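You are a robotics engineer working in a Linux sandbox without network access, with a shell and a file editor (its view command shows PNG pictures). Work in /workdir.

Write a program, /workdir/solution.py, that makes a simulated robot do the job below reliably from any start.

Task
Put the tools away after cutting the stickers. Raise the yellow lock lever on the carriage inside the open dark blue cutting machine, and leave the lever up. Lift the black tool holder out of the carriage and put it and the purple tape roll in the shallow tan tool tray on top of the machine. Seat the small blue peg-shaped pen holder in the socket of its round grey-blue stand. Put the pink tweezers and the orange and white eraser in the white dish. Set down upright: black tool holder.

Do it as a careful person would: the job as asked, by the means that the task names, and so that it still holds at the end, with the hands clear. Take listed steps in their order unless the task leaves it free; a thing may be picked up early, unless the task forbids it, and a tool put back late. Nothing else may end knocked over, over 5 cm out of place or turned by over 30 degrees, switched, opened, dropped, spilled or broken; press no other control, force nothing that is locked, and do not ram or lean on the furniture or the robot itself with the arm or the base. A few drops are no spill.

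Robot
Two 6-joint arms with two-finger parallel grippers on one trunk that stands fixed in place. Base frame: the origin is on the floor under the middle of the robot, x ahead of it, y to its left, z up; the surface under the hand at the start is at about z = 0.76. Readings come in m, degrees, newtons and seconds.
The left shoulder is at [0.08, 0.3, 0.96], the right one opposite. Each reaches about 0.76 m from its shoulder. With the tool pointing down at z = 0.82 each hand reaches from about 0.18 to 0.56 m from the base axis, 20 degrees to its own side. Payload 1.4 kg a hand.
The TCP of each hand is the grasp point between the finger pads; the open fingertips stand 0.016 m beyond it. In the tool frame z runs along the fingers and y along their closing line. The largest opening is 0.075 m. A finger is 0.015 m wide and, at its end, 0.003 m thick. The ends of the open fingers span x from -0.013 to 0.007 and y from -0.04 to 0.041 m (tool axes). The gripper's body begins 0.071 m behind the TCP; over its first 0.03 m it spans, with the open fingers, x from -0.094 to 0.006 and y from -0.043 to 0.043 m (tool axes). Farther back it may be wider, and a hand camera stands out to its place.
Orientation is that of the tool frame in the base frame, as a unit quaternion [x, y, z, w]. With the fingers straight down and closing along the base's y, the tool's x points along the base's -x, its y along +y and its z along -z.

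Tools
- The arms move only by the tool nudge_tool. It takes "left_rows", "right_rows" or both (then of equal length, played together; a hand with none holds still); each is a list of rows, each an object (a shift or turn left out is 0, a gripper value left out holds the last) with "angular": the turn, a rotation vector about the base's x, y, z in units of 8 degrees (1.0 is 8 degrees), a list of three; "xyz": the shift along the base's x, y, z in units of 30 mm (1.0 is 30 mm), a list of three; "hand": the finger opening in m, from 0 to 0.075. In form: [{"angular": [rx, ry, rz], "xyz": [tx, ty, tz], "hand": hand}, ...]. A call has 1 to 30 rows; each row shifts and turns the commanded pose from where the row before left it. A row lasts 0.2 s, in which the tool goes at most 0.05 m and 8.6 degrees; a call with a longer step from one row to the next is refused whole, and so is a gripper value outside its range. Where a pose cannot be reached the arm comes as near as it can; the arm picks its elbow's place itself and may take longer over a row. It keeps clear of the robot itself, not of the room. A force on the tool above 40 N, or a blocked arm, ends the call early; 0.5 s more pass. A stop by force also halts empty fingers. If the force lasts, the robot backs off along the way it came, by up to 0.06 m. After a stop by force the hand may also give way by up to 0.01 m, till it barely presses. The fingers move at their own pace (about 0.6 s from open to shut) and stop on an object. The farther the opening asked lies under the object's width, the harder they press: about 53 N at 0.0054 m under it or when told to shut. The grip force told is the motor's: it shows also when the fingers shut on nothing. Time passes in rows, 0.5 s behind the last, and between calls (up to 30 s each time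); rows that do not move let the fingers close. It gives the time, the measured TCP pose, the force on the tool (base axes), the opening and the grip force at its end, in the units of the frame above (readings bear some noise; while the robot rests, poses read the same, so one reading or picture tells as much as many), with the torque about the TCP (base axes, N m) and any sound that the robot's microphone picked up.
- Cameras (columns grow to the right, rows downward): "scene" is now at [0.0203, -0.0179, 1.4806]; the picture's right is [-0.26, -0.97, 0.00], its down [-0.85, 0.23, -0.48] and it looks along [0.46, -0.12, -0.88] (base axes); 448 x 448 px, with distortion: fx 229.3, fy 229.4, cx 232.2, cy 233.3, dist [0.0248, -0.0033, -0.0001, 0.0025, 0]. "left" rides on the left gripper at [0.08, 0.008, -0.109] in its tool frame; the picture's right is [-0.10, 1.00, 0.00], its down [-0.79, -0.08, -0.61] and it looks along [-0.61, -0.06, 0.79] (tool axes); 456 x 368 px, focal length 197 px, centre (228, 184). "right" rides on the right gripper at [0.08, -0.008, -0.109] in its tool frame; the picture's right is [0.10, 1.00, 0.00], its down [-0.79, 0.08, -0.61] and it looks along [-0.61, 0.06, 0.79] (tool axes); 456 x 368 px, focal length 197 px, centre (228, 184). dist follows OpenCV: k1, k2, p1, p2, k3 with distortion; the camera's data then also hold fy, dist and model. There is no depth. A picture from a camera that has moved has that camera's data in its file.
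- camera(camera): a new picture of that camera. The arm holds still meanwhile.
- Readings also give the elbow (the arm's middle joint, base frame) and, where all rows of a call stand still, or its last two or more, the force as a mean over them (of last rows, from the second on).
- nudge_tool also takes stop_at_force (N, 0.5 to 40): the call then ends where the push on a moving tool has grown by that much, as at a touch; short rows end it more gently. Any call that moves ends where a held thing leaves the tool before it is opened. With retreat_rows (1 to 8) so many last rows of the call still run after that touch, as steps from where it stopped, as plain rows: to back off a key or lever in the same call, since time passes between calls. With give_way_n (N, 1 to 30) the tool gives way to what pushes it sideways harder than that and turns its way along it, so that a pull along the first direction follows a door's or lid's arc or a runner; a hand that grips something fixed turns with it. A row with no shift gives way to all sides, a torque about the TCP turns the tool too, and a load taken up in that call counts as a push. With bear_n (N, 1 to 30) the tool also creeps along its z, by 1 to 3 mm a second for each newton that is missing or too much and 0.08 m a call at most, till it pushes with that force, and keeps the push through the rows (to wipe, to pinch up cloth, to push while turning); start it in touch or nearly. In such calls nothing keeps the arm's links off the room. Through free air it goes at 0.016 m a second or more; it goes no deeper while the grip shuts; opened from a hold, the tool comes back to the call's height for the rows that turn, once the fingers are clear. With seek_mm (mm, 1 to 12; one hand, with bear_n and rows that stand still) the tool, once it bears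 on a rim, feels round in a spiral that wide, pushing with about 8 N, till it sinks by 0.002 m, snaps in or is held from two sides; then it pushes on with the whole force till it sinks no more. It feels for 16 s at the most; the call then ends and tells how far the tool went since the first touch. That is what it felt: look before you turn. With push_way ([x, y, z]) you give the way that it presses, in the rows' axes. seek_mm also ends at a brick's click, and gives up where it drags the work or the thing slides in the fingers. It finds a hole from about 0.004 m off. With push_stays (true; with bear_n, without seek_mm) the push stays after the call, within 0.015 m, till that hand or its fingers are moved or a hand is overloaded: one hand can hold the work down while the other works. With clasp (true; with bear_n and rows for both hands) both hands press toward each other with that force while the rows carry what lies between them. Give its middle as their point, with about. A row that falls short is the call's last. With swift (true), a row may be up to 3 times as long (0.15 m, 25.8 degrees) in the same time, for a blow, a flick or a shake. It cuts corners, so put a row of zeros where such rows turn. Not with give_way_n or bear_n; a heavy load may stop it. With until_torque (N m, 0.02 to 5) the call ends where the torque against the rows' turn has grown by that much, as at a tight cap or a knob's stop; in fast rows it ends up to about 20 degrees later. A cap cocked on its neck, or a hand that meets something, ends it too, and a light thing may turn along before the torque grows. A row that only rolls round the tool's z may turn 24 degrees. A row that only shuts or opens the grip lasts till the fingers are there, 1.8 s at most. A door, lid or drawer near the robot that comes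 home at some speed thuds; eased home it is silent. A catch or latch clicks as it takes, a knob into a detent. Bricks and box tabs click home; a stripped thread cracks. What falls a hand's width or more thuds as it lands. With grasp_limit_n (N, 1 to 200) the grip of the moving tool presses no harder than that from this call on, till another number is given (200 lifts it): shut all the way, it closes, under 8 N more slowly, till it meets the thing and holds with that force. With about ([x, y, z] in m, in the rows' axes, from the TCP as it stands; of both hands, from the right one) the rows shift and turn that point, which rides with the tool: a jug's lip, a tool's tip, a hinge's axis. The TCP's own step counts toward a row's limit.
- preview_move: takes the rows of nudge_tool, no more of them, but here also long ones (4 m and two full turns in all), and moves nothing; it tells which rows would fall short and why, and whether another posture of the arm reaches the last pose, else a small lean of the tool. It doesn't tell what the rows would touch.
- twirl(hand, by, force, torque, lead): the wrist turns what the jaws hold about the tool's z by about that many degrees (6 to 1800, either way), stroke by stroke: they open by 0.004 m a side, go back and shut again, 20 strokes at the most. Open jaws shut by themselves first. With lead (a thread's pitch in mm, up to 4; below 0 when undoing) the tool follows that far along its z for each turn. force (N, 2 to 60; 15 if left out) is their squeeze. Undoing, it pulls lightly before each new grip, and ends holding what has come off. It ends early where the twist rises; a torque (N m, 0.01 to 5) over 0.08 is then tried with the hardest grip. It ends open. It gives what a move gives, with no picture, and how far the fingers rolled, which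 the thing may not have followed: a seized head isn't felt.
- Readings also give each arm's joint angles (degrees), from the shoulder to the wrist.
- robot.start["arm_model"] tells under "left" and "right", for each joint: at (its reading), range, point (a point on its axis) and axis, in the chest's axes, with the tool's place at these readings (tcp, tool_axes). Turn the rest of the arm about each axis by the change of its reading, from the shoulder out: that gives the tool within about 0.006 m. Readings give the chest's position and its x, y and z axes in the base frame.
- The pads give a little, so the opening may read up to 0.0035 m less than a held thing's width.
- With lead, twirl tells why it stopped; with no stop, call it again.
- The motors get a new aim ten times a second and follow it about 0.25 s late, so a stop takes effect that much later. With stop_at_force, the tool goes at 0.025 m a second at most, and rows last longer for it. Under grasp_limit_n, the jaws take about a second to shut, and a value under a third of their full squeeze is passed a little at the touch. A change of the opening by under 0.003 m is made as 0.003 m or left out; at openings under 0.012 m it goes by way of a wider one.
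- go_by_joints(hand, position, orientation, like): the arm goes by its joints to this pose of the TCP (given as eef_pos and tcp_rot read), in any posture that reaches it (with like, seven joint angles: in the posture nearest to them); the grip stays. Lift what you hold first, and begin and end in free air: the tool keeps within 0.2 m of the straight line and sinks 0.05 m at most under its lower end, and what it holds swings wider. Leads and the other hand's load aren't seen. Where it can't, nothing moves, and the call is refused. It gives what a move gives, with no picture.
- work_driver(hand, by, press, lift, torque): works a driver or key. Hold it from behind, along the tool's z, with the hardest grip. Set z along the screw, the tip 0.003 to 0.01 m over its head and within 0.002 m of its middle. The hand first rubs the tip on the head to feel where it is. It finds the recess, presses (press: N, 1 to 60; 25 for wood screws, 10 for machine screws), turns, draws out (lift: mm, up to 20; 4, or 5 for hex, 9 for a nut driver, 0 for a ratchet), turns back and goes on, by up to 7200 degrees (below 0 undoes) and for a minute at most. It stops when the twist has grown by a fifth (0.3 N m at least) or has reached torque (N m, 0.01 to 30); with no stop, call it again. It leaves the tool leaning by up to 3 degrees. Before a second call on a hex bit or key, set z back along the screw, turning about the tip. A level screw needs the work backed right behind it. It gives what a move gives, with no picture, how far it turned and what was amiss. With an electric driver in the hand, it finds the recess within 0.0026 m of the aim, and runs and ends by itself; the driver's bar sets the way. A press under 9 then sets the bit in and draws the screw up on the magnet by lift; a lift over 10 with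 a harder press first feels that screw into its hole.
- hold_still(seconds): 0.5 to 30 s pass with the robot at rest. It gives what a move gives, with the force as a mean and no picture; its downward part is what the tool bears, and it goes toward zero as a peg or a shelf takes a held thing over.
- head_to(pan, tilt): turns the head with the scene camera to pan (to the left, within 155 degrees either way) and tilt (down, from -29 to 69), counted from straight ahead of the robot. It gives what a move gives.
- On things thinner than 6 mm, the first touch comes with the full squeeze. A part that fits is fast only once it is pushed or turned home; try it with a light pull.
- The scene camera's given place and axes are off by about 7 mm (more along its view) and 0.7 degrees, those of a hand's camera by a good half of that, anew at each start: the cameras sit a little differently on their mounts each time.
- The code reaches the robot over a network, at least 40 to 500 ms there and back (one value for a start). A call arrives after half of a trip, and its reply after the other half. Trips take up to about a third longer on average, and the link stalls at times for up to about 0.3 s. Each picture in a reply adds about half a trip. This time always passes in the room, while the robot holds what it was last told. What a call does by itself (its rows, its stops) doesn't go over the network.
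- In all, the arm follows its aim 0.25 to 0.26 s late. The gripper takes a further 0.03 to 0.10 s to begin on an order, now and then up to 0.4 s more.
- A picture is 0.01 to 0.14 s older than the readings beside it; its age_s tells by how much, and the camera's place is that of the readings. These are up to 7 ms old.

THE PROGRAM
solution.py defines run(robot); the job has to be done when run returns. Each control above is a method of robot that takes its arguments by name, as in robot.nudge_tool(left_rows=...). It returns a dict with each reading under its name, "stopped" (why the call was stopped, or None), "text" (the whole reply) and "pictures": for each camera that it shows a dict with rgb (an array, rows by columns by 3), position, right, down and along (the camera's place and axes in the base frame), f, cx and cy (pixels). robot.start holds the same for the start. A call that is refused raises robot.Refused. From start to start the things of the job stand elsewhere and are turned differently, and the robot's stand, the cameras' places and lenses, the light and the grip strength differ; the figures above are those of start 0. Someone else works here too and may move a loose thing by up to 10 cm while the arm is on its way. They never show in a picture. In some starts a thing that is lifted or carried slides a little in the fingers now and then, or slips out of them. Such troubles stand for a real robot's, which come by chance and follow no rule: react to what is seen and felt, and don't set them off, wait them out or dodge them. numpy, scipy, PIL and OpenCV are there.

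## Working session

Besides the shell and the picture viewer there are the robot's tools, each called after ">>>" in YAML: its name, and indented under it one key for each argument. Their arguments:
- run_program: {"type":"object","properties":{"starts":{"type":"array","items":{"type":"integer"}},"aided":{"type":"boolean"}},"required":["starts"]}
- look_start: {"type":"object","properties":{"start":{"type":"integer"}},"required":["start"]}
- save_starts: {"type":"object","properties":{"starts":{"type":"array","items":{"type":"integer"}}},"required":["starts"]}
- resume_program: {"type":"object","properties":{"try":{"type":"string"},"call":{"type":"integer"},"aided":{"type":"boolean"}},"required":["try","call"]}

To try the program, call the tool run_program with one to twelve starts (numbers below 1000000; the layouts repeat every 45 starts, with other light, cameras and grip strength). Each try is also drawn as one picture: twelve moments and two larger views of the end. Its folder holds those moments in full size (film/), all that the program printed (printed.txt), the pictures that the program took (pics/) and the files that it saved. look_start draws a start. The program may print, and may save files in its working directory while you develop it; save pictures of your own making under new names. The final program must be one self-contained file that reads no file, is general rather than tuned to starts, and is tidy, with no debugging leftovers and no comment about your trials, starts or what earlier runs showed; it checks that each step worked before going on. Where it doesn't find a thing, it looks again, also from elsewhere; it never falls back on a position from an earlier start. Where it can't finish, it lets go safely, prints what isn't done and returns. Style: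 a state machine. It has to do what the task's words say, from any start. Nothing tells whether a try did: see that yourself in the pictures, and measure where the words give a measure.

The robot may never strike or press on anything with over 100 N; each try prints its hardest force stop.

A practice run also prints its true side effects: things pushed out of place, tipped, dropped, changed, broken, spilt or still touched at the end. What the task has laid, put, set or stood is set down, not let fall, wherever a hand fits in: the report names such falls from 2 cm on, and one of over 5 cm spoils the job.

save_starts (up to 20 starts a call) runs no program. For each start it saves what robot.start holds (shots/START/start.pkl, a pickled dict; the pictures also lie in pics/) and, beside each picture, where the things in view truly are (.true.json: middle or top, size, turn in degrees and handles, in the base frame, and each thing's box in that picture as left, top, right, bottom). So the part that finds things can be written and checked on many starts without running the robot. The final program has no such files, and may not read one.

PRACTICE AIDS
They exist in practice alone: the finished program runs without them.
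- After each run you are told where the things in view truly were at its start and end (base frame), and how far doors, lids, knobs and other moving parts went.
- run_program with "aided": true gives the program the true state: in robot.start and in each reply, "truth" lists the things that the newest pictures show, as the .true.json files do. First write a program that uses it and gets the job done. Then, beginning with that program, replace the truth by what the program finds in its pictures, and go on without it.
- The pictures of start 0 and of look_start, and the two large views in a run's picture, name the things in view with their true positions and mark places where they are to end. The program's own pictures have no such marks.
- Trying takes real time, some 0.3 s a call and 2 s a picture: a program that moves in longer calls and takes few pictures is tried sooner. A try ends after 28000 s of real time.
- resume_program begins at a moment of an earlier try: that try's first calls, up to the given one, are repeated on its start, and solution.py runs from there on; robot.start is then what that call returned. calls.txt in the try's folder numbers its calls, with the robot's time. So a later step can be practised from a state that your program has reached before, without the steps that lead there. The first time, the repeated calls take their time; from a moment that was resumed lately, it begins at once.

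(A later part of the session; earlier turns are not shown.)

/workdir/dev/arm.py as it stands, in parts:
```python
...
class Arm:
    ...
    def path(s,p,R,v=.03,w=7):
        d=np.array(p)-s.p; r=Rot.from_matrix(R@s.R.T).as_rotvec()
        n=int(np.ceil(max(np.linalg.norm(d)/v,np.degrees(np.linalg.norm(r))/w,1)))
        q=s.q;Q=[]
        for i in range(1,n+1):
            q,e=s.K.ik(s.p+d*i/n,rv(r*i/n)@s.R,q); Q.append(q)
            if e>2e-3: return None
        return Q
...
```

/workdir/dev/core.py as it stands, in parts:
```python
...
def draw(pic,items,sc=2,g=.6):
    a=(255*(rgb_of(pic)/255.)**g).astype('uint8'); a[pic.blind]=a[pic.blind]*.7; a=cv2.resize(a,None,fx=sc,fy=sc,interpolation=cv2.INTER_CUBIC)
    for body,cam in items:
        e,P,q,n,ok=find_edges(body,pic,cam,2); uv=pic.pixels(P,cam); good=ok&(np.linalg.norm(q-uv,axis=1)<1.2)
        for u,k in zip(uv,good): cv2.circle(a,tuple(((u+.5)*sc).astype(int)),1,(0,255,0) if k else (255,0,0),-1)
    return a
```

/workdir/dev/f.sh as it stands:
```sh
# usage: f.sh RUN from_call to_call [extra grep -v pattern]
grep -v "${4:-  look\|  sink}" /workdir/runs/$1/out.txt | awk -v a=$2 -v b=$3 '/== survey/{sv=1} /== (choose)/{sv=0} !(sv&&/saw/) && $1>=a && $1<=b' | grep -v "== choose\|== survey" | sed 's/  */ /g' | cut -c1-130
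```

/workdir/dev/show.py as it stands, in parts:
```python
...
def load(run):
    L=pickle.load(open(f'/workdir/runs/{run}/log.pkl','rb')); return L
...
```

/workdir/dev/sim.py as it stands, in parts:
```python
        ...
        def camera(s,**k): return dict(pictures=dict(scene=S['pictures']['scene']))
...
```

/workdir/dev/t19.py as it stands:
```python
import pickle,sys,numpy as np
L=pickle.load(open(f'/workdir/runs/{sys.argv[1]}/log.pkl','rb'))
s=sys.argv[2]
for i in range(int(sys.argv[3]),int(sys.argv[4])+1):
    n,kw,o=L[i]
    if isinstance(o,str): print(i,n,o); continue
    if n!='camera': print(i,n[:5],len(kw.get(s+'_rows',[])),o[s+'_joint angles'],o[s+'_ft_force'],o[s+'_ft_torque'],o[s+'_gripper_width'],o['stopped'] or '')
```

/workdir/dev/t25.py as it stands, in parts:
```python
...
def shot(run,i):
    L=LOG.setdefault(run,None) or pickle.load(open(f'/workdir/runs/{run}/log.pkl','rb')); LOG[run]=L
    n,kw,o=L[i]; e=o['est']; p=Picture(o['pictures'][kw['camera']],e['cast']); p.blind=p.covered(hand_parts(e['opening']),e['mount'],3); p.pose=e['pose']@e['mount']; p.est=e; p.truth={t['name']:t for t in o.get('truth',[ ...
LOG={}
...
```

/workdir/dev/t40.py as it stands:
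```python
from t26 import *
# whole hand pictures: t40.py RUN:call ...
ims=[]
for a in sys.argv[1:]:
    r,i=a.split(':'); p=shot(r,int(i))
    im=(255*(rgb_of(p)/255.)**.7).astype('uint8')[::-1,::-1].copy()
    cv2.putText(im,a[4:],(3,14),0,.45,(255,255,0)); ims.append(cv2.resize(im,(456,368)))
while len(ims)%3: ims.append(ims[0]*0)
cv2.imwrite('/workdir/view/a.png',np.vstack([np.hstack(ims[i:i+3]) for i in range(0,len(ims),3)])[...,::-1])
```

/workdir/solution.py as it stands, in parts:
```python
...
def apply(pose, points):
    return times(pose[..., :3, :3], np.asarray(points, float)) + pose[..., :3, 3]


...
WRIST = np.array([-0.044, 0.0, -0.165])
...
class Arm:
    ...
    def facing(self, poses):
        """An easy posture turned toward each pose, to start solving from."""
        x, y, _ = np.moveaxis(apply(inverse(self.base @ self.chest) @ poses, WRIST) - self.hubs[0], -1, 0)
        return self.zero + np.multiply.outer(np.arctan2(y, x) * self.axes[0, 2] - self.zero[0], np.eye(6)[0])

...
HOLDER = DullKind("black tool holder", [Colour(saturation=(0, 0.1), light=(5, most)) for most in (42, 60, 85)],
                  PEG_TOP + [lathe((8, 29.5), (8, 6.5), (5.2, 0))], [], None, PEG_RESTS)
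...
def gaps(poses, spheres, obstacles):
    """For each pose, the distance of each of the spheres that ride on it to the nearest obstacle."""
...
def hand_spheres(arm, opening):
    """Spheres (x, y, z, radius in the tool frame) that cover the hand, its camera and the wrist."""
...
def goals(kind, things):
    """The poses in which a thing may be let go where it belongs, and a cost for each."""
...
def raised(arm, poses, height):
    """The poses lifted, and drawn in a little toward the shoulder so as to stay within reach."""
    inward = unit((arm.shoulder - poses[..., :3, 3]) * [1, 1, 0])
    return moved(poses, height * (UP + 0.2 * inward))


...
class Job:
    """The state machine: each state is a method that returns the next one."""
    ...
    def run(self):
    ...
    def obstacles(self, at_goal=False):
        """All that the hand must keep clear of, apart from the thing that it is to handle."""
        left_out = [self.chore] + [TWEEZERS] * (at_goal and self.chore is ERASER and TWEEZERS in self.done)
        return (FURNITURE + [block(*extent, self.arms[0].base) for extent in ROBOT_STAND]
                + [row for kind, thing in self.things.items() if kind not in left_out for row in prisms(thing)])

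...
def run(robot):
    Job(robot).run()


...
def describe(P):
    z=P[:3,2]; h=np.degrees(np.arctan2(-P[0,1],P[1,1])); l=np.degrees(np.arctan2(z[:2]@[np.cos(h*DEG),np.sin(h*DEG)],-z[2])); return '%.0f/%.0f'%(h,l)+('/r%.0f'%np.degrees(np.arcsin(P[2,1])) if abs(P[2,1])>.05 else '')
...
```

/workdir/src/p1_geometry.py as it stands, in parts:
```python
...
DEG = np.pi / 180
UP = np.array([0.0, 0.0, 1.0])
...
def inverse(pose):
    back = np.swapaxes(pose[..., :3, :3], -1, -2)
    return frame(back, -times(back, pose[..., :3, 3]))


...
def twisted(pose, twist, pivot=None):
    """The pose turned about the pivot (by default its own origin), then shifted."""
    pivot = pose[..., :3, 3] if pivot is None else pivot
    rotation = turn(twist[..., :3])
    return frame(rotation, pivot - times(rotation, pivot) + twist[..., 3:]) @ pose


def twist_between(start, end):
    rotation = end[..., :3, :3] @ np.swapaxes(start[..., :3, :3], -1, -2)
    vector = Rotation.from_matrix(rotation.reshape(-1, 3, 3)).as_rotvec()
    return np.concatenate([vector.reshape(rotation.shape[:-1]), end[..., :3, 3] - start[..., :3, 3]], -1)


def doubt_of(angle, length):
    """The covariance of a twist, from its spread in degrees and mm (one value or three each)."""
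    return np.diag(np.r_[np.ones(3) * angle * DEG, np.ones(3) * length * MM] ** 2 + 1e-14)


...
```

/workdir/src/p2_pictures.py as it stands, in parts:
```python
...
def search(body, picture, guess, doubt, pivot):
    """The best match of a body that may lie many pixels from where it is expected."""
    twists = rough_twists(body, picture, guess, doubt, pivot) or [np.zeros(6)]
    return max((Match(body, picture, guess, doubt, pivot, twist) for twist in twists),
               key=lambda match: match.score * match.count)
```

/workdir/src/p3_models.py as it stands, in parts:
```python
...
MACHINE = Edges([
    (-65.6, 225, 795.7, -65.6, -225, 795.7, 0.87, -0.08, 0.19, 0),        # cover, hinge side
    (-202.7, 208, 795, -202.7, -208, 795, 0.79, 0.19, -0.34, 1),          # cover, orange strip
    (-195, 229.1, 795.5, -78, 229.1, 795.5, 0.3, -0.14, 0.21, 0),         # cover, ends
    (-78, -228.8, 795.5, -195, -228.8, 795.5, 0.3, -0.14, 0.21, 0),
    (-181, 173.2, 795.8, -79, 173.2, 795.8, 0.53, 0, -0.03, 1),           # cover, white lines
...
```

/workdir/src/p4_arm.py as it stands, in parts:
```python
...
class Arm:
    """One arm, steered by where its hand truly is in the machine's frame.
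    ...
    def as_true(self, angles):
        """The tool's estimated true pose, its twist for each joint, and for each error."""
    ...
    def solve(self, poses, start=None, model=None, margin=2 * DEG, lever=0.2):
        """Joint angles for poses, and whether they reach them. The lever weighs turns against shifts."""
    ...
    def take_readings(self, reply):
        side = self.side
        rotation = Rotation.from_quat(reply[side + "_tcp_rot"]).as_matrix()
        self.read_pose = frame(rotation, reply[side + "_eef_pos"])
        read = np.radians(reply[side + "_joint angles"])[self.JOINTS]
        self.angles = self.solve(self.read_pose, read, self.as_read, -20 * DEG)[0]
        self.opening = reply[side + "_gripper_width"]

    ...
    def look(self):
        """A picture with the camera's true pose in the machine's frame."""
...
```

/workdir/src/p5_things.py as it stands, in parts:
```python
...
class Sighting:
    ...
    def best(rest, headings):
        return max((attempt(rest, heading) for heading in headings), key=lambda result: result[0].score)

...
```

View /workdir/view/a.png

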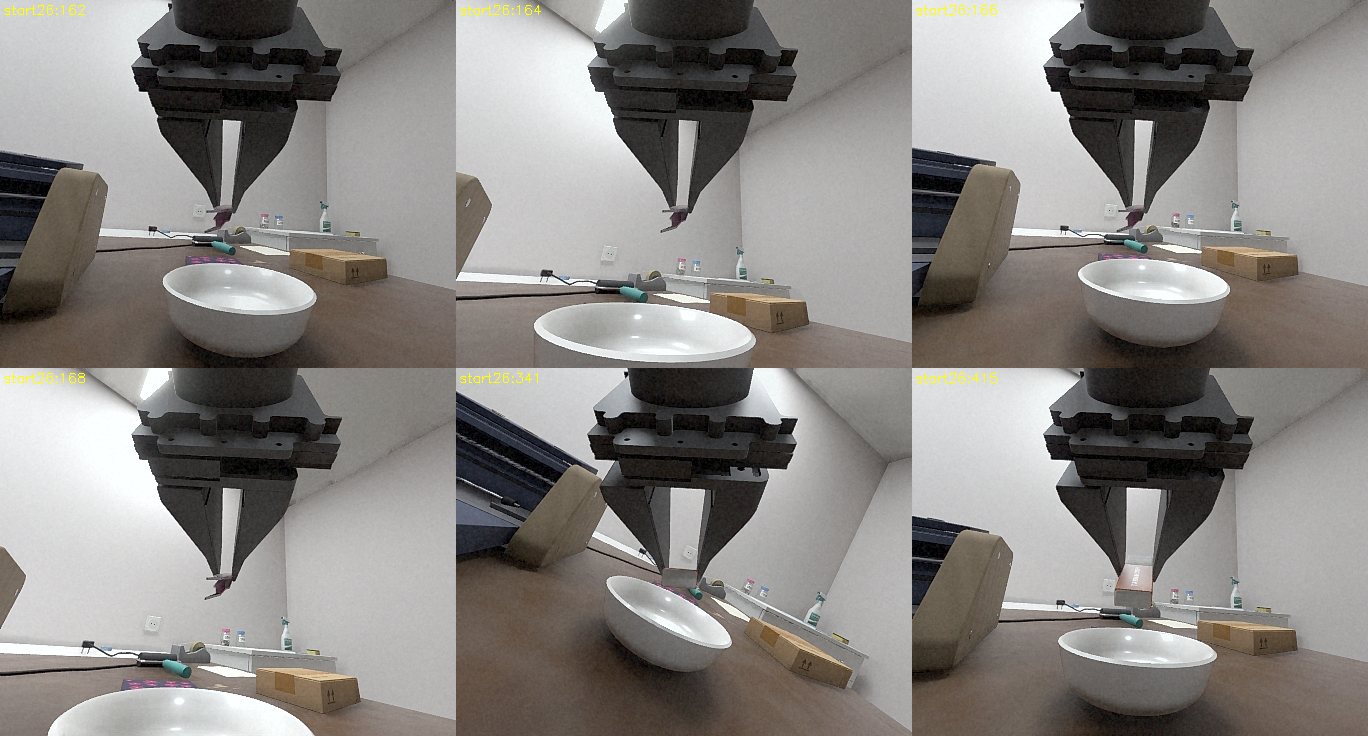

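```bash
cd /workdir && cat dev/t25.py dev/t36.py; bash dev/f.sh 020_start12 0 140 "  sink" | cut -c1-110 | head -150
```

```text
from t12 import *
def shot(run,i):
    L=LOG.setdefault(run,None) or pickle.load(open(f'/workdir/runs/{run}/log.pkl','rb')); LOG[run]=L
    n,kw,o=L[i]; e=o['est']; p=Picture(o['pictures'][kw['camera']],e['cast']); p.blind=p.covered(hand_parts(e['opening']),e['mount'],3); p.pose=e['pose']@e['mount']; p.est=e; p.truth={t['name']:t for t in o.get('truth',[])}; p.B=inverse(machine(layout(int(run.split('start')[1])%45))); return p
LOG={}
if __name__=='__main__':
    ims=[]
    for a in sys.argv[1:]:
        r,i=a.split(':'); p=shot(r,int(i)); ims.append(draw(p,[(MACHINE,p.pose)],1.5)[::-1,::-1])
    while len(ims)%2: ims.append(ims[0]*0)
    cv2.imwrite('/workdir/view/a.png',np.vstack([np.hstack(ims[i:i+2]) for i in range(0,len(ims),2)])[...,::-1])
from t26 import *
import glob,os
k={x.name:x for x in K.values()}[sys.argv[1]]; ims=[]
for r in sys.argv[2:]:
    L=LOG[r]=pickle.load(open(f'/workdir/runs/{r}/log.pkl','rb')); t={}; m=0
    for i,(n,kw,o) in enumerate(L):
        if not isinstance(o,dict): continue
        T={t['name']:t for t in o.get('truth',[]) or []}; t=T.get(NAMES[k],{})
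        if n!='camera' or 'est' not in o or 'sure' not in o['est'] or o['est']['load'] or 'centre' not in t or t['centre'][2]>.77: continue
        p=shot(r,i); p.sure=p.est['sure']; c=apply(p.B,t['centre']); d=np.linalg.norm(c-p.pose[:3,3])
        if d>.36 or not p.shows(p.pixels(c[None],p.pose))[0] or m>=3: continue
        m+=1; P=frame(p.B[:3,:3]@yawed(t['yaw']),[*c[:2],.76]); S=[s for s in sightings(k,p) if apart(s.middle,c)<.05]
        f=lambda s: s and '%.2f%s %d %s'%(s.score,'*'*s.exact,twist_between(P,s.pose)[2]/DEG,np.round((s.middle-c)@P[:3,:2]*1e3))
        print(r[4:],i,'d%.2f'%d,f(S[0] if S else None),'| true',f(Sighting(k,P,.76,1).refined(p)),'| flip',f(Sighting(k,moved(P,-.012*P[:3,0])@frame(yawed(180)),.76,1).refined(p)))
        if m==2:
            u=p.pixels(c[None],p.pose)[0]; h=80; im=(255*(rgb_of(p)/255.)**.6).astype('uint8'); ims.append(cv2.resize(cv2.getRectSubPix(im,(2*h,2*h),tuple(map(float,u))),(320,320),interpolation=cv2.INTER_CUBIC)[::-1,::-1])
    LOG[r]=None
while len(ims)%4: ims.append(ims[0]*0)
cv2.imwrite('/workdir/view/a.png',np.vstack([np.hstack(ims[i:i+4]) for i in range(0,len(ims),4)])[...,::-1])
 0 0 == prepare None
 0 0 faults /workdir/runs/020_start12 {}
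 10 27 == unlock lever
 10 27 poke left -20/64
 12 38 travelled -15/46 [-183.5 59.2 1000. ] [-0.2 -0.4 0.1 3.5 0.7 3.2]
 13 38 look left True 0.98 195 [ -0. -5.1 0.3 -5.2 -14. 17.7]
 14 42 travelled -20/64 [-86.5 14.9 905. ] [-0.3 -0.4 0.2 0.7 0.9 3.3]
 15 42 look left True 1.00 207 [ 0. -0.2 -0.2 -2.2 -2.1 0.2]
 18 50 look left True 0.91 240 [-0. -0.1 -0.1 -0.1 -0.7 -0.1]
 18 50 carriage 0.65 31 0.6
 18 50 lever angle 0
 20 53 look left True 0.88 234 [-0. -0. -0.1 -1. -1.1 0.1]
 20 53 carriage 0.68 25 0.4
 25 59 look left True 0.88 233 [-0.1 0.1 -0.1 -0.7 -0.6 -0.6]
 25 59 carriage 0.65 24 0.1
 30 70 stretch [0.3 0.6 0. 1.1 0.3 0.6]
 31 72 stretch [0.6 1.4 0. 3.6 1.2 1.9]
 34 77 look left False 0.11 28 [0. 0. 0. 0. 0. 0.]
 34 77 carriage 0.20 10 0.1
 34 77 lever angle None
 34 77 SETBACK the lock lever can't be seen
 34 77 == recover lever
 39 92 == unlock lever
 39 92 poke left -20/67
 41 102 travelled -20/67 [-86.8 15.2 904.3] [-0. 0.3 -0.1 -0.1 0.5 -2.8]
 42 102 look left True 0.99 211 [ 0.1 -0.1 0.2 1.6 2.1 0.2]
 45 106 look left True 0.91 244 [-0.1 -0. -0.2 -1. -2.5 0.4]
 45 106 carriage 0.62 30 -0.8
 45 106 lever angle 75
 45 106 SETBACK the lock lever stands otherwise than thought
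 45 106 == recover lever
 50 120 == unlock lever
 50 120 poke left -39/69/r42
 52 131 travelled -39/69/r42 [-87.1 14.3 903.5] [ 0.1 0.1 0.2 -0.3 2. 0.7]
 53 131 look left True 0.97 164 [-0. -0.1 0.3 1.7 3. 0.1]
 56 135 look left True 0.90 170 [ 0.1 -0. -0.2 -1.2 -2.2 0.5]
 56 135 carriage 0.46 23 3.3
 56 135 lever angle 55
 58 138 look left True 0.78 165 [-0. -0. 0.1 1.2 1.7 0.1]
 58 138 carriage 0.46 23 2.2
 62 144 look left True 0.72 128 [-0.1 0.1 -0.2 -1.1 -2.3 -0.2]
 62 144 carriage 0.44 22 2.2
 67 152 heard : click
 69 156 look left True 0.91 172 [ 0. 0. -0. 0. 0. -0.3]
 69 156 carriage 0.46 23 3.5
 69 156 lever angle 65
 69 156 == approach black tool holder
 69 156 plan left -10/66
 69 156 == extract black tool holder
 70 161 travelled -10/66 [-54.4 15.1 871.4] [ 0.3 0.2 -0.2 -1. -0.2 -1.6]
 72 162 look left True 0.93 259 [ 0. 0. -0.3 -0.4 -1.5 -0.1]
 72 162 carriage 0.72 33 -1.6
 74 165 look left True 0.89 240 [ 0. 0. -0.1 -0.6 -0.7 0. ]
 74 165 carriage 0.70 31 -1.5
 79 172 look left True 0.90 209 [-0.1 0.1 -0. -1.7 -0.6 -0.3]
 82 176 closing [-0.2 -0.2 0. -0.3 -0.2 -0.7]
 83 178 closed 16.6 [-0.2 -0.2 0. -0.2 -0.1 -0.8]
 84 181 lifted [-0.1 0.1 -0.1 -0.2 0.2 24.8]
 85 185 == carry black tool holder
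 85 185 == put_aside black tool holder
 87 193 travelled -10/66 [-306.8 6.8 852.4] [ 0.5 0.9 0.1 -1.9 2.7 -6.5]
 88 193 load err [-3.6 -3.9 -2.7] tilt est 1.0 true 1 w 16.6
 88 193 look left False 0.58 124 [0. 0. 0. 0. 0. 0.]
 90 196 load err [-4.2 -4.4 -3.2] tilt est 0.3 true 0 w 16.6
 90 196 look left False 0.52 108 [0. 0. 0. 0. 0. 0.]
104 225 == approach black tool holder
106 239 travelled -15/34 [-348. 15.5 930. ] [ 0.1 0.2 0.3 -0.3 1. -1. ]
108 241 look left True 0.99 162 [ 0.2 -0.2 0.1 1.8 2.9 0.2]
108 241 saw black tool holder 1.09* [-282 2 785] hd -10 err [ 0.5 -0.5]
108 241 plan left -0/77
109 246 travelled -0/77 [-301.4 8.3 866.4] [-0.2 0.1 -0.1 -0.7 -0.4 -0.7]
111 248 look left False 0.53 143 [0. 0. 0. 0. 0. 0.]
111 248 saw black tool holder 0.77 [-262 131 775] hd 158 LYING err [ 20.7 128.9]
111 248 SETBACK there is no way to take the black tool holder
111 248 == recover black tool holder
115 266 == approach black tool holder
117 277 travelled -15/22 [-320.3 146.4 930. ] [-0.2 0.2 -0.3 -0.3 -1.6 -0.3]
119 278 look left True 1.00 101 [-0.3 0.1 0.1 -0. -0.8 0.3]
119 278 saw black tool holder 0.95* [-283 1 785] hd 0 err [-0.2 -1.4]
119 278 plan left -0/77
120 287 travelled -0/77 [-302.1 7.4 866.4] [-0.1 0.1 0.1 -0.3 -0.8 1.5]
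122 288 look left False 0.55 149 [0. 0. 0. 0. 0. 0.]
122 288 saw black tool holder 0.79 [-254 132 775] hd 167 LYING err [ 29.4 129.8]
122 288 SETBACK there is no way to take the black tool holder
122 288 == recover black tool holder
126 305 == approach black tool holder
128 315 travelled -15/22 [-311.5 147.3 930. ] [-0.3 0.7 0.1 -1. 0.4 -3.4]
130 317 look left True 1.00 102 [-0. 0.1 0.1 0.1 0.1 -0.2]
130 317 saw black tool holder 0.96* [-283 1 785] hd 0 err [-0.1 -1.3]
130 317 plan left -0/77
131 326 travelled -0/77 [-302. 7.5 866.4] [-0.4 0. -0.2 -0.2 -0.1 2.4]
133 327 look left False 0.55 149 [0. 0. 0. 0. 0. 0.]
133 327 saw black tool holder 0.70 [-311 4 785] hd 0 err [-28.5 1.5]
133 327 plan left 20/77
134 338 travelled 20/77 [-329.6 7.6 866.4] [-0.5 -0.2 -0.1 0.2 -1.4 2.4]
136 339 look left False 0.57 136 [0. 0. 0. 0. 0. 0.]
136 339 saw black tool holder 0.70 [-243 140 772] hd -101 LYING err [ 39.8 138.2]
136 339 SETBACK there is no way to take the black tool holder
136 339 == recover black tool holder
140 359 == approach black tool holder
```

```bash
cd /workdir/dev && python t40.py 020_start12:34 020_start12:45 020_start12:88 020_start12:111 020_start12:133 020_start12:136; cd ..; python dev/t19.py 020_start12 left 26 34
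```

```text
26 nudge 2 [19.0, 69.4, 0.0, 47.9, 3.0, 87.7, 0.9] [-9.7, 2.9, 0.3] [-0.05, -0.04, 0.04] 0.0 
27 nudge 2 [19.0, 69.5, 0.0, 47.8, 3.3, 87.8, 1.4] [-7.4, 2.5, 1.6] [-0.03, -0.06, -0.02] 0.0 
28 nudge 2 [19.0, 69.2, 0.0, 48.4, 2.8, 87.8, 1.1] [0.4, -1.3, 1.3] [-0.06, 0.04, -0.04] 0.0 
29 nudge 12 [20.5, 76.3, 0.0, 34.1, 10.2, 90.9, 1.6] [-5.3, 3.6, 0.9] [0.03, -0.04, -0.06] 0.0 
30 nudge 7 [20.7, 81.2, 0.0, 25.3, 13.8, 90.4, 1.8] [11.0, -3.9, -2.7] [0.07, 0.04, 0.02] 0.0 
31 nudge 6 [21.1, 81.7, 0.0, 22.5, 14.9, 89.8, 2.0] [0.2, -0.6, -0.1] [0.07, -0.02, 0.02] 0.0 
32 nudge 5 [21.2, 83.6, 0.0, 21.8, 14.2, 89.9, 1.9] [8.7, -3.6, -2.7] [0.07, 0.11, -0.05] 0.0 
33 nudge 14 [19.9, 56.0, 0.0, 70.7, -6.8, 88.7, 1.2] [-4.2, 0.4, -2.9] [-0.06, -0.08, 0.05] 0.0 
```

View /workdir/view/a.png

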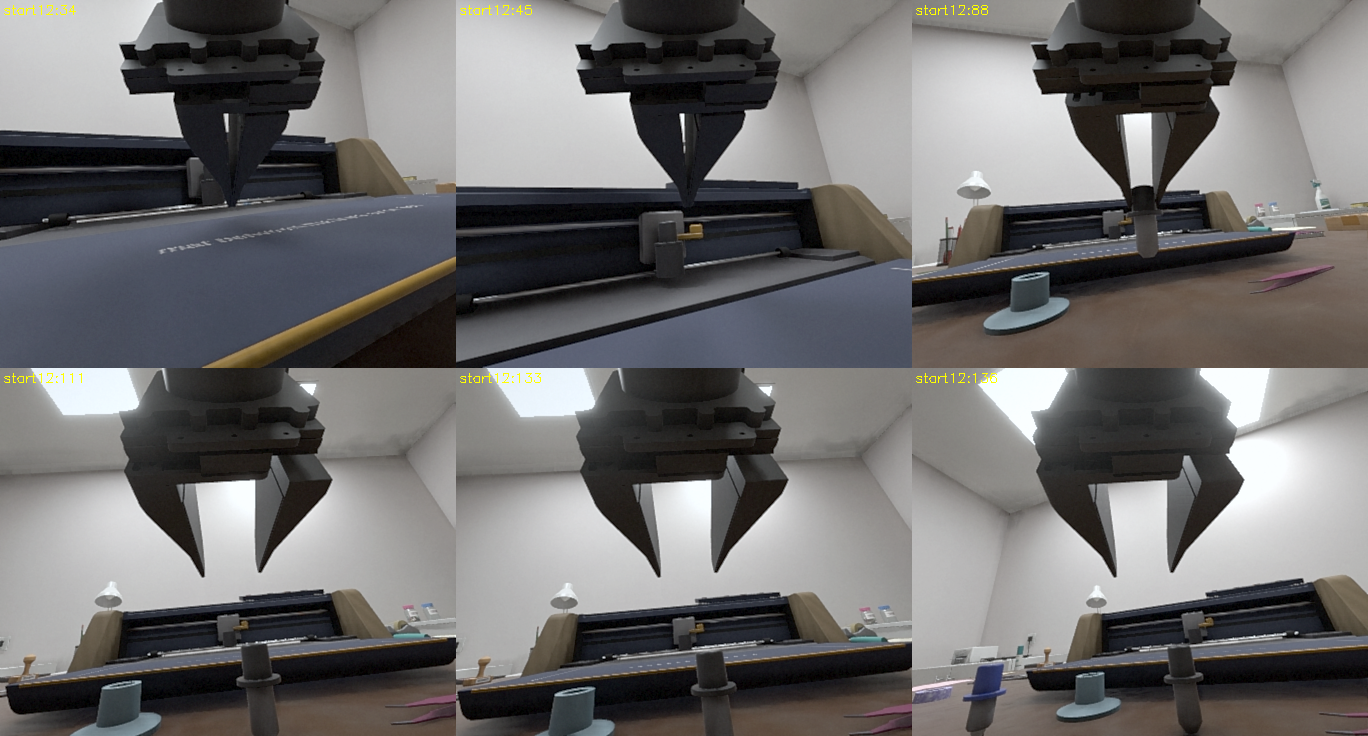

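```bash
cd /workdir && python - <<'E'
import pickle,numpy as np
np.set_printoptions(precision=1,suppress=True,linewidth=170)
L=pickle.load(open('runs/020_start12/log.pkl','rb'))
for i in range(16,36):
    n,kw,o=L[i]
    s=''
    if n=='nudge_tool':
        R=kw['left_rows']; s=str(np.sum([r.get('xyz',[0,0,0]) for r in R],0)*30)+str(np.sum([r.get('angular',[0,0,0]) for r in R],0)*8)
    print(i,n,s,np.array(o['left_eef_pos'])*1e3 if 'left_eef_pos' in o else '',o.get('left_joint angles'),o.get('stopped'),o.get('heard'), o['est']['pose'][:3,3]*1e3 if 'est' in o else '')
print(L[32][2]['text'][:900]); print(L[33][2]['text'][:900])
E
```

```text
16 nudge_tool [0 0 0][0 0 0] [651.7  69.3 886.7] [21.0, 47.4, 0.0, 78.2, -5.8, 89.4, 1.6] None None 
17 nudge_tool [ 27.9   2.8 -28.9][-0.   0.4  0.3] [676.6  72.8 854.2] [19.7, 56.0, 0.0, 69.4, -4.7, 88.2, 1.4] None None 
18 camera   None None None [-62.9  16.5 872.6]
19 nudge_tool [ 27.6  -4.  -22.2][-0.  -0.1 -0. ] [705.8  67.4 833.1] [19.3, 65.8, 0.0, 55.3, -0.7, 88.2, 1.3] None None 
20 camera   None None None [-34.7  10.4 851.7]
21 nudge_tool [0.8 1.7 1.3][-0.  -0.   0.2] [707.7  69.6 834.6] [19.0, 66.0, 0.0, 54.9, -0.7, 87.9, 0.9] None None 
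22 nudge_tool [-2.3 -5.8 -0. ][-0.3  0.2 -0.3] [706.9  66.6 834.6] [19.3, 65.9, 0.0, 54.9, -0.7, 88.0, 1.0] None None 
23 nudge_tool [-1.4  6.1 -6.2][0.3 0.7 0.4] [706.1  69.7 832.9] [19.0, 65.9, 0.0, 55.0, -0.1, 87.8, 1.1] None None 
24 nudge_tool [12.7 -3.8  4.2][ 0.3 -0.9 -0.4] [716.6  66.  835.9] [19.0, 69.1, 0.0, 48.1, 3.1, 87.8, 0.9] None None 
25 camera   None None None [-24.7   8.9 853.8]
26 nudge_tool [2.  1.3 0.4][-0.1 -0.4  0.2] [717.   65.4 834.9] [19.0, 69.4, 0.0, 47.9, 3.0, 87.7, 0.9] None None 
27 nudge_tool [-3.   0.5 -4.4][-0.2  0.8  0.6] [716.6  65.6 834.2] [19.0, 69.5, 0.0, 47.8, 3.3, 87.8, 1.4] None None 
28 nudge_tool [ 0.3  1.4 -0.7][ 0.5 -0.2 -0.3] [716.   66.  833.2] [19.0, 69.2, 0.0, 48.4, 2.8, 87.8, 1.1] None None 
29 nudge_tool [  6.3 -29.2   2.7][-0.3 -0.1 -0.1] [726.7  51.6 833.5] [20.5, 76.3, 0.0, 34.1, 10.2, 90.9, 1.6] None None 
30 nudge_tool [ 3.5 -3.6 -0.1][-0.2  0.1 -0.3] [731.9  46.1 828.9] [20.7, 81.2, 0.0, 25.3, 13.8, 90.4, 1.8] None None 
31 nudge_tool [ 7.6 -4.2 21.3][-1.1 -2.5 -0.1] [732.5  37.8 840.1] [21.1, 81.7, 0.0, 22.5, 14.9, 89.8, 2.0] None None 
32 nudge_tool [ -1.6   2.4 -20.8][0.7 1.  0.5] [732.3  38.1 824.8] [21.2, 83.6, 0.0, 21.8, 14.2, 89.9, 1.9] None None 
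33 nudge_tool [-52.2  35.8  36.8][ 0.4  0.3 -0.5] [676.3  71.5 850.8] [19.9, 56.0, 0.0, 70.7, -6.8, 88.7, 1.2] None None 
34 camera   None None None [-64.4  15.6 868.8]
35 nudge_tool [-20.8   7.5  22. ][-0.1 -0.1 -0. ] [658.7  77.3 878.7] [20.0, 49.1, 0.0, 77.2, -6.3, 88.7, 1.2] None None 
t: 73.6
left_eef_pos: [0.7323, 0.0381, 0.8248]
left_tcp_rot: [0.145, 0.852, -0.101, 0.492]
left_ft_force: [8.7, -3.6, -2.7]
left_ft_torque: [0.07, 0.11, -0.05]
left_gripper_width: 0.0
left_gripper_force: 0.1
left_joint angles: [21.2, 83.6, 0.0, 21.8, 14.2, 89.9, 1.9]
left_elbow: [0.323, 0.1982, 0.9889]
right_eef_pos: [0.1812, -0.5637, 0.9993]
right_tcp_rot: [0.538, 0.839, -0.044, 0.069]
right_ft_force: [-0.8, 0.9, -0.8]
right_ft_torque: [-0.01, -0.02, -0.01]
right_gripper_width: 0.0749
right_gripper_force: 0.0
right_joint angles: [-65.3, 4.9, 0.0, 94.2, 71.5, 90.1, 0.2]
right_elbow: [0.0781, -0.339, 1.223]
left joints allow a turn about the tool's z of: [120.0, -110.0]
chest position: [0.0, 0.0001, 0.96]
chest axes: [[1.0, 0.0, 0.0], [0.0, 1.0, 0.0], [0.0, 0.0, 1.0]]
head pan, tilt: [1.1, 53.9]
t: 77.3
left_eef_pos: [0.6763, 0.0715, 0.8508]
left_tcp_rot: [0.147, 0.853, -0.102, 0.49]
left_ft_force: [-4.2, 0.4, -2.9]
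left_ft_torque: [-0.06, -0.08, 0.05]
left_gripper_width: 0.0
left_gripper_force: 0.1
left_joint angles: [19.9, 56.0, 0.0, 70.7, -6.8, 88.7, 1.2]
left_elbow: [0.2849, 0.219, 1.1081]
right_eef_pos: [0.1813, -0.5637, 0.9994]
right_tcp_rot: [0.538, 0.839, -0.044, 0.069]
right_ft_force: [-0.7, 2.3, -0.7]
right_ft_torque: [0.0, -0.01, -0.02]
right_gripper_width: 0.0749
right_gripper_force: 0.1
right_joint angles: [-65.2, 4.9, 0.0, 94.1, 71.5, 90.1, 0.2]
right_elbow: [0.0781, -0.339, 1.223]
left joints allow a turn about the tool's z of: [120.0, -110.0]
chest position: [0.0, 0.0001, 0.96]
chest axes: [[1.0, 0.0, 0.0], [0.0, 1.0, 0.0], [0.0, 0.0, 1.0]]
head pan, tilt: [1.1, 53.9]
```

```bash
cd /workdir/dev && python t40.py 020_start12:15 020_start12:18 020_start12:25 020_start12:34 020_start12:42 020_start12:45; cd ..; python - <<'E'
import pickle,numpy as np
np.set_printoptions(precision=3,suppress=True,linewidth=170)
L=pickle.load(open('runs/020_start12/log.pkl','rb'))
for i in (18,25,34,45):
    p=L[i][2]['pictures']['left']; print(i,{k:np.array(v) for k,v in p.items() if k!='rgb'})
print(L[34][2]['text'][:500])
E
ls runs/020_start12/pics | head -40
```

```text
18 {'position': array([0.553, 0.127, 0.841]), 'right': array([0.396, 0.917, 0.048]), 'down': array([-0.132,  0.006,  0.991]), 'along': array([ 0.909, -0.399,  0.123]), 'f': array(196.9), 'cx': array(228.), 'cy': array(184.), 'age_s': array(0.023)}
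25 {'position': array([0.593, 0.12 , 0.822]), 'right': array([0.396, 0.917, 0.052]), 'down': array([-0.139,  0.004,  0.99 ]), 'along': array([ 0.908, -0.399,  0.13 ]), 'f': array(196.9), 'cx': array(228.), 'cy': array(184.), 'age_s': array(0.027)}
34 {'position': array([0.55 , 0.127, 0.837]), 'right': array([0.396, 0.917, 0.054]), 'down': array([-0.129, -0.003,  0.992]), 'along': array([ 0.909, -0.4  ,  0.117]), 'f': array(196.9), 'cx': array(228.), 'cy': array(184.), 'age_s': array(0.045)}
45 {'position': array([0.553, 0.124, 0.834]), 'right': array([0.392, 0.919, 0.05 ]), 'down': array([-0.176,  0.022,  0.984]), 'along': array([ 0.903, -0.394,  0.17 ]), 'f': array(196.9), 'cx': array(228.), 'cy': array(184.), 'age_s': array(0.03)}
taken
000_left.json
000_left.png
000_right.json
000_right.png
000_scene.json
000_scene.png
004_left.json
004_left.png
010_right.json
010_right.png
014_scene.json
014_scene.png
018_left.json
018_left.png
021_left.json
021_left.png
025_left.json
025_left.png
028_left.json
028_left.png
034_left.json
034_left.png
045_left.json
045_left.png
052_scene.json
052_scene.png
056_left.json
056_left.png
060_left.json
060_left.png
066_scene.json
066_scene.png
070_left.json
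070_left.png
073_left.json
073_left.png
076_left.json
076_left.png
081_left.json
081_left.png
```

View /workdir/view/a.png

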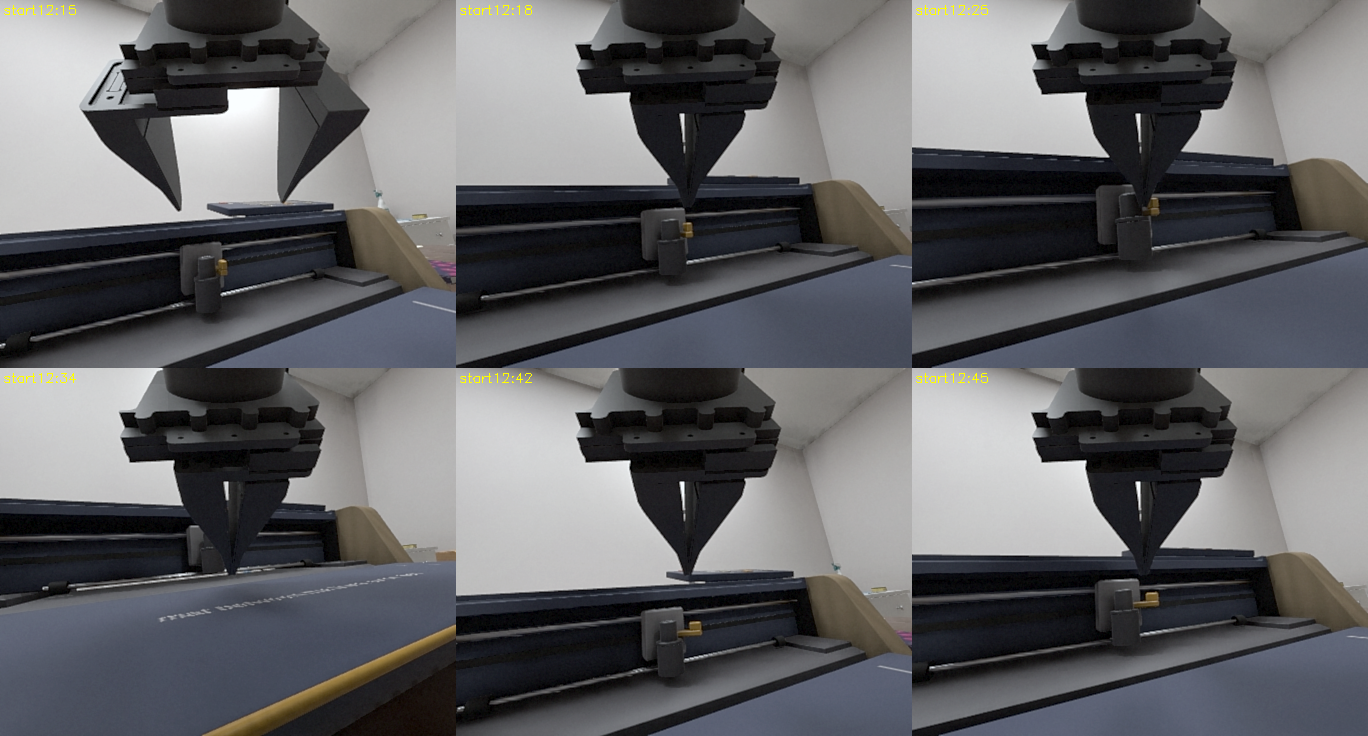

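```bash
cd /workdir/dev && cat > t41.py <<'E'
from t26 import *
r,i='020_start12',34
p=shot(r,i); P=p.est['pose']; best=None
for dx in (-.02,-.04,-.06,-.08):
  for dz in (0,-.015,-.03):
    for pitch in (0,5,10):
        G=twisted(P,np.r_[P[:3,1]*pitch*DEG,dx*np.array([.93,-.36,0])+dz*UP])
        m=search(MACHINE,p,G@p.est['mount'],doubt_of(2,10),G[:3,3])
        if best is None or m.score*m.count>best.score*best.count: best=m
T=best.camera@inverse(p.est['mount']); print(best.score,best.count,twist_between(P,T)*([1/DEG]*3+[1e3]*3),T[:3,3]*1e3,best.camera[:3,3]*1e3)
L=LOG[r]
class R: start=L[0][2]
a=Arm(R,'left'); a.base=p.B; a.take_readings(L[33][2]); J=a.as_true(a.angles)[1]; print(np.degrees(np.linalg.solve(J,twist_between(P,T))))
cv2.imwrite('/workdir/view/a.png',draw(p,[(MACHINE,best.camera)],2)[::-1,::-1,::-1])
E
OMP_NUM_THREADS=1 python t41.py; grep -c "look.*False" ../runs/01[78]_*/out.txt ../runs/020_*/out.txt | tr '\n' ' '; grep -h "look.*False 0\.[0-3]" ../runs/01[789]_*/out.txt ../runs/020_*/out.txt | awk '$7>15' | head -30
```

```text
0.5315315315315315 118 [  2.67  -0.77   2.05 -28.31  -0.4  -68.7 ] [-92.72  15.17 800.15] [-217.78   68.19  775.65]
[  2.17   0.64  15.5  -15.95   5.03  -0.29]
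../runs/017_start1/out.txt:4 ../runs/017_start10/out.txt:8 ../runs/017_start11/out.txt:6 ../runs/017_start12/out.txt:8 ../runs/017_start5/out.txt:4 ../runs/017_start6/out.txt:6 ../runs/017_start8/out.txt:2 ../runs/017_start9/out.txt:4 ../runs/018_start13/out.txt:4 ../runs/018_start14/out.txt:3 ../runs/018_start15/out.txt:5 ../runs/018_start16/out.txt:4 ../runs/018_start17/out.txt:7 ../runs/018_start18/out.txt:7 ../runs/018_start19/out.txt:1 ../runs/018_start20/out.txt:4 ../runs/020_start12/out.txt:17 ../runs/020_start2/out.txt:21 ../runs/020_start22/out.txt:5 ../runs/020_start23/out.txt:7 ../runs/020_start25/out.txt:8 ../runs/020_start26/out.txt:39  72  154   look left False 0.39 29 [0. 0. 0. 0. 0. 0.]
 74  141   look left False 0.38 36 [0. 0. 0. 0. 0. 0.]
 75  141   look left False 0.38 26 [0. 0. 0. 0. 0. 0.]
 34   77   look left False 0.11 28 [0. 0. 0. 0. 0. 0.]
```

View /workdir/view/a.png

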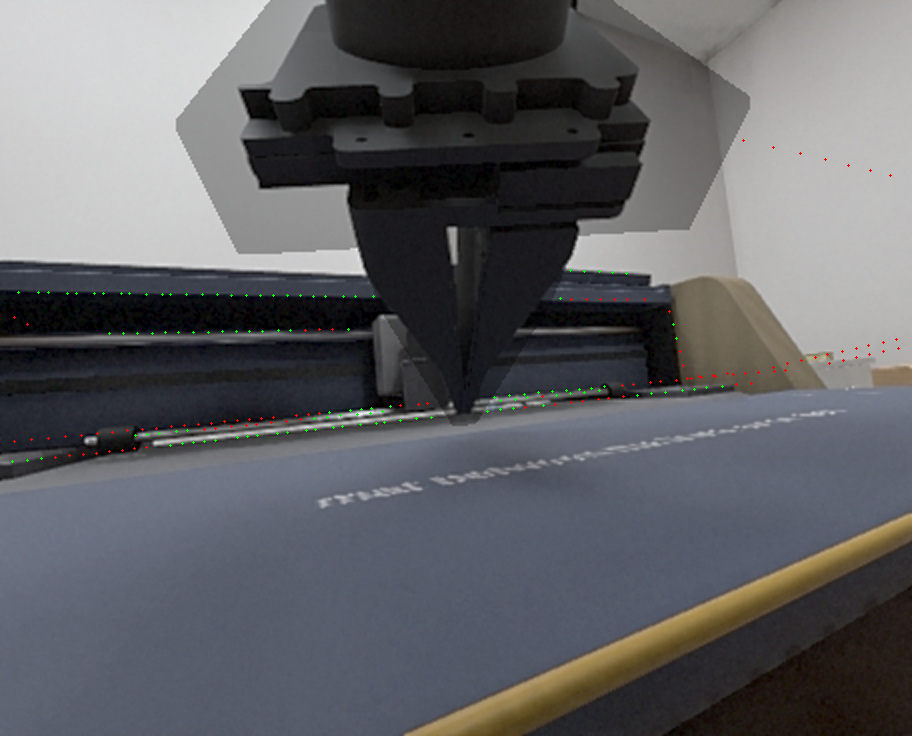

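```bash
cd /workdir/dev && cat > rp.py <<'E'
# offline replay: job=replay('RUN',N) stops when call N+1 is asked for
import sys,pickle,os,numpy as np
sys.path.insert(0,'/workdir'); import solution as S
from solution import *
class Stop(BaseException): pass
def replay(run,N,verbose=False):
    L=pickle.load(open(f'/workdir/runs/{run}/log.pkl','rb'))
    class R:
        start=L[0][2]; i=0
        class Refused(Exception): pass
        def __getattr__(s,n):
            def f(**kw):
                if R.i>=N: raise Stop
                R.i+=1; assert L[R.i][0]==n,(R.i,n,L[R.i][0]); return L[R.i][2]
            return f
    if verbose: S.trace=lambda *a:print(R.i,*a)
    job=Job(R()); job.L=L
    try: job.run()
    except Stop: pass
    return job
E
cat > t42.py <<'E'
from rp import *
j=replay('020_start12',85); a=j.arm
print(np.degrees(a.errors[:9]),a.errors[9:15]*1e3, a.shoulder)
T,c=goals(HOLDER,j.things); poses=T@inverse(a.load.pose); ob=j.obstacles(True)
sp=hand_spheres(a,a.load.grip.width+.008); sc=np.clip(sp[:,3],.002,.006)
for k in np.argsort(np.linalg.norm(apply(poses,WRIST)-a.shoulder,axis=1))[:12]:
    P=poses[k]; q,ok=a.solve(P,a.facing(P)); q2,ok2=a.solve(raised(a,P,.04),q); g=gaps(P,sp,ob)/sc
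    print(describe(P),P[:3,3]*1e3,'%.3f'%np.linalg.norm(apply(P,WRIST)-a.shoulder),np.degrees(q),ok,np.degrees(q2),ok2,'%.2f'%g.min(),sp[g.argmin()]*1e3)
print(np.degrees(a.limits))
E
OMP_NUM_THREADS=1 python t42.py
```

```text
Setback: the lock lever can't be seen
Setback: the lock lever stands otherwise than thought
[ 0.4  0.2 -0.8 -4.4  1.6 -1.1 -0.1  0.   0. ] [  0.1  -0.1  -0.1 -24.6 -11.    2.3] [-0.7  0.3  1. ]
-10/68 [ 42.  171.9 933. ] 0.585 [ 4.6 82.3 23.  26.6 83.8 -0.6] False [ 4.6 77.7 23.  30.5 83.8 -0.6] False 5.89 [  82.    8. -112.   18.]
-0/68 [ 41.8 170.  933. ] 0.586 [ 7.  82.7 23.  27.  95.3  4. ] False [ 7.  77.6 23.  30.4 95.3  4. ] False 6.76 [  2.  -19.7 -25.    6. ]
-20/68 [ 42.5 173.8 933. ] 0.590 [ 2.2 73.  23.  21.6 72.3 -5.5] False [ 2.1 68.5 23.  26.  72.2 -5.4] False 3.16 [  82.    8. -112.   18.]
-10/66 [ 43.6 171.7 933.4] 0.591 [ 4.6 72.1 23.  23.9 83.8 -0.7] False [ 4.6 67.5 23.  28.3 83.8 -0.7] False 5.92 [  82.    8. -112.   18.]
-10/68 [ 49.  171.9 933. ] 0.592 [ 4.5 73.  23.  21.1 83.6 -0.6] False [ 4.5 68.4 23.  25.4 83.6 -0.6] False 4.93 [  82.    8. -112.   18.]
-0/66 [ 43.5 170.  933.4] 0.592 [ 7.  72.  23.  24.2 95.1  4.4] False [ 7.  67.4 23.  28.6 95.1  4.4] False 6.96 [  2.  -19.7 -25.    6. ]
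10/68 [ 42.  168.1 933. ] 0.593 [  9.4  72.8  23.   22.5 106.7   9.1] False [  9.4  68.3  23.   26.9 106.7   9.1] False 6.76 [  2.  -19.7 -25.    6. ]
-0/68 [ 48.8 170.  933. ] 0.593 [ 7.  72.9 23.  21.4 95.2  4.1] False [ 7.  68.4 23.  25.7 95.2  4.1] False 6.76 [  2.  -19.7 -25.    6. ]
-20/66 [ 44.  173.3 933.4] 0.595 [ 2.4 71.4 23.  25.9 72.6 -6. ] False [ 2.3 67.  23.  29.8 72.6 -6. ] False 3.23 [  82.    8. -112.   18.]
-20/68 [ 49.5 173.8 933. ] 0.597 [ 2.2 72.2 23.  23.3 72.2 -5.6] False [ 2.1 67.8 23.  27.2 72.2 -5.5] False 2.02 [  82.    8. -112.   18.]
-10/66 [ 50.6 171.7 933.4] 0.598 [ 4.6 71.5 23.  24.8 83.8 -0.8] False [ 4.6 67.2 23.  28.6 83.8 -0.8] False 4.98 [  82.    8. -112.   18.]
10/66 [ 43.6 168.3 933.4] 0.599 [  9.3  71.4  23.   26.1 106.2   9.7] False [  9.3  67.1  23.   29.9 106.2   9.6] False 6.96 [  2.  -19.7 -25.    6. ]
[[-148.  -88.   21.  -88.    2. -118.]
 [ 173.  118.  175.   88.  178.  118.]]
```

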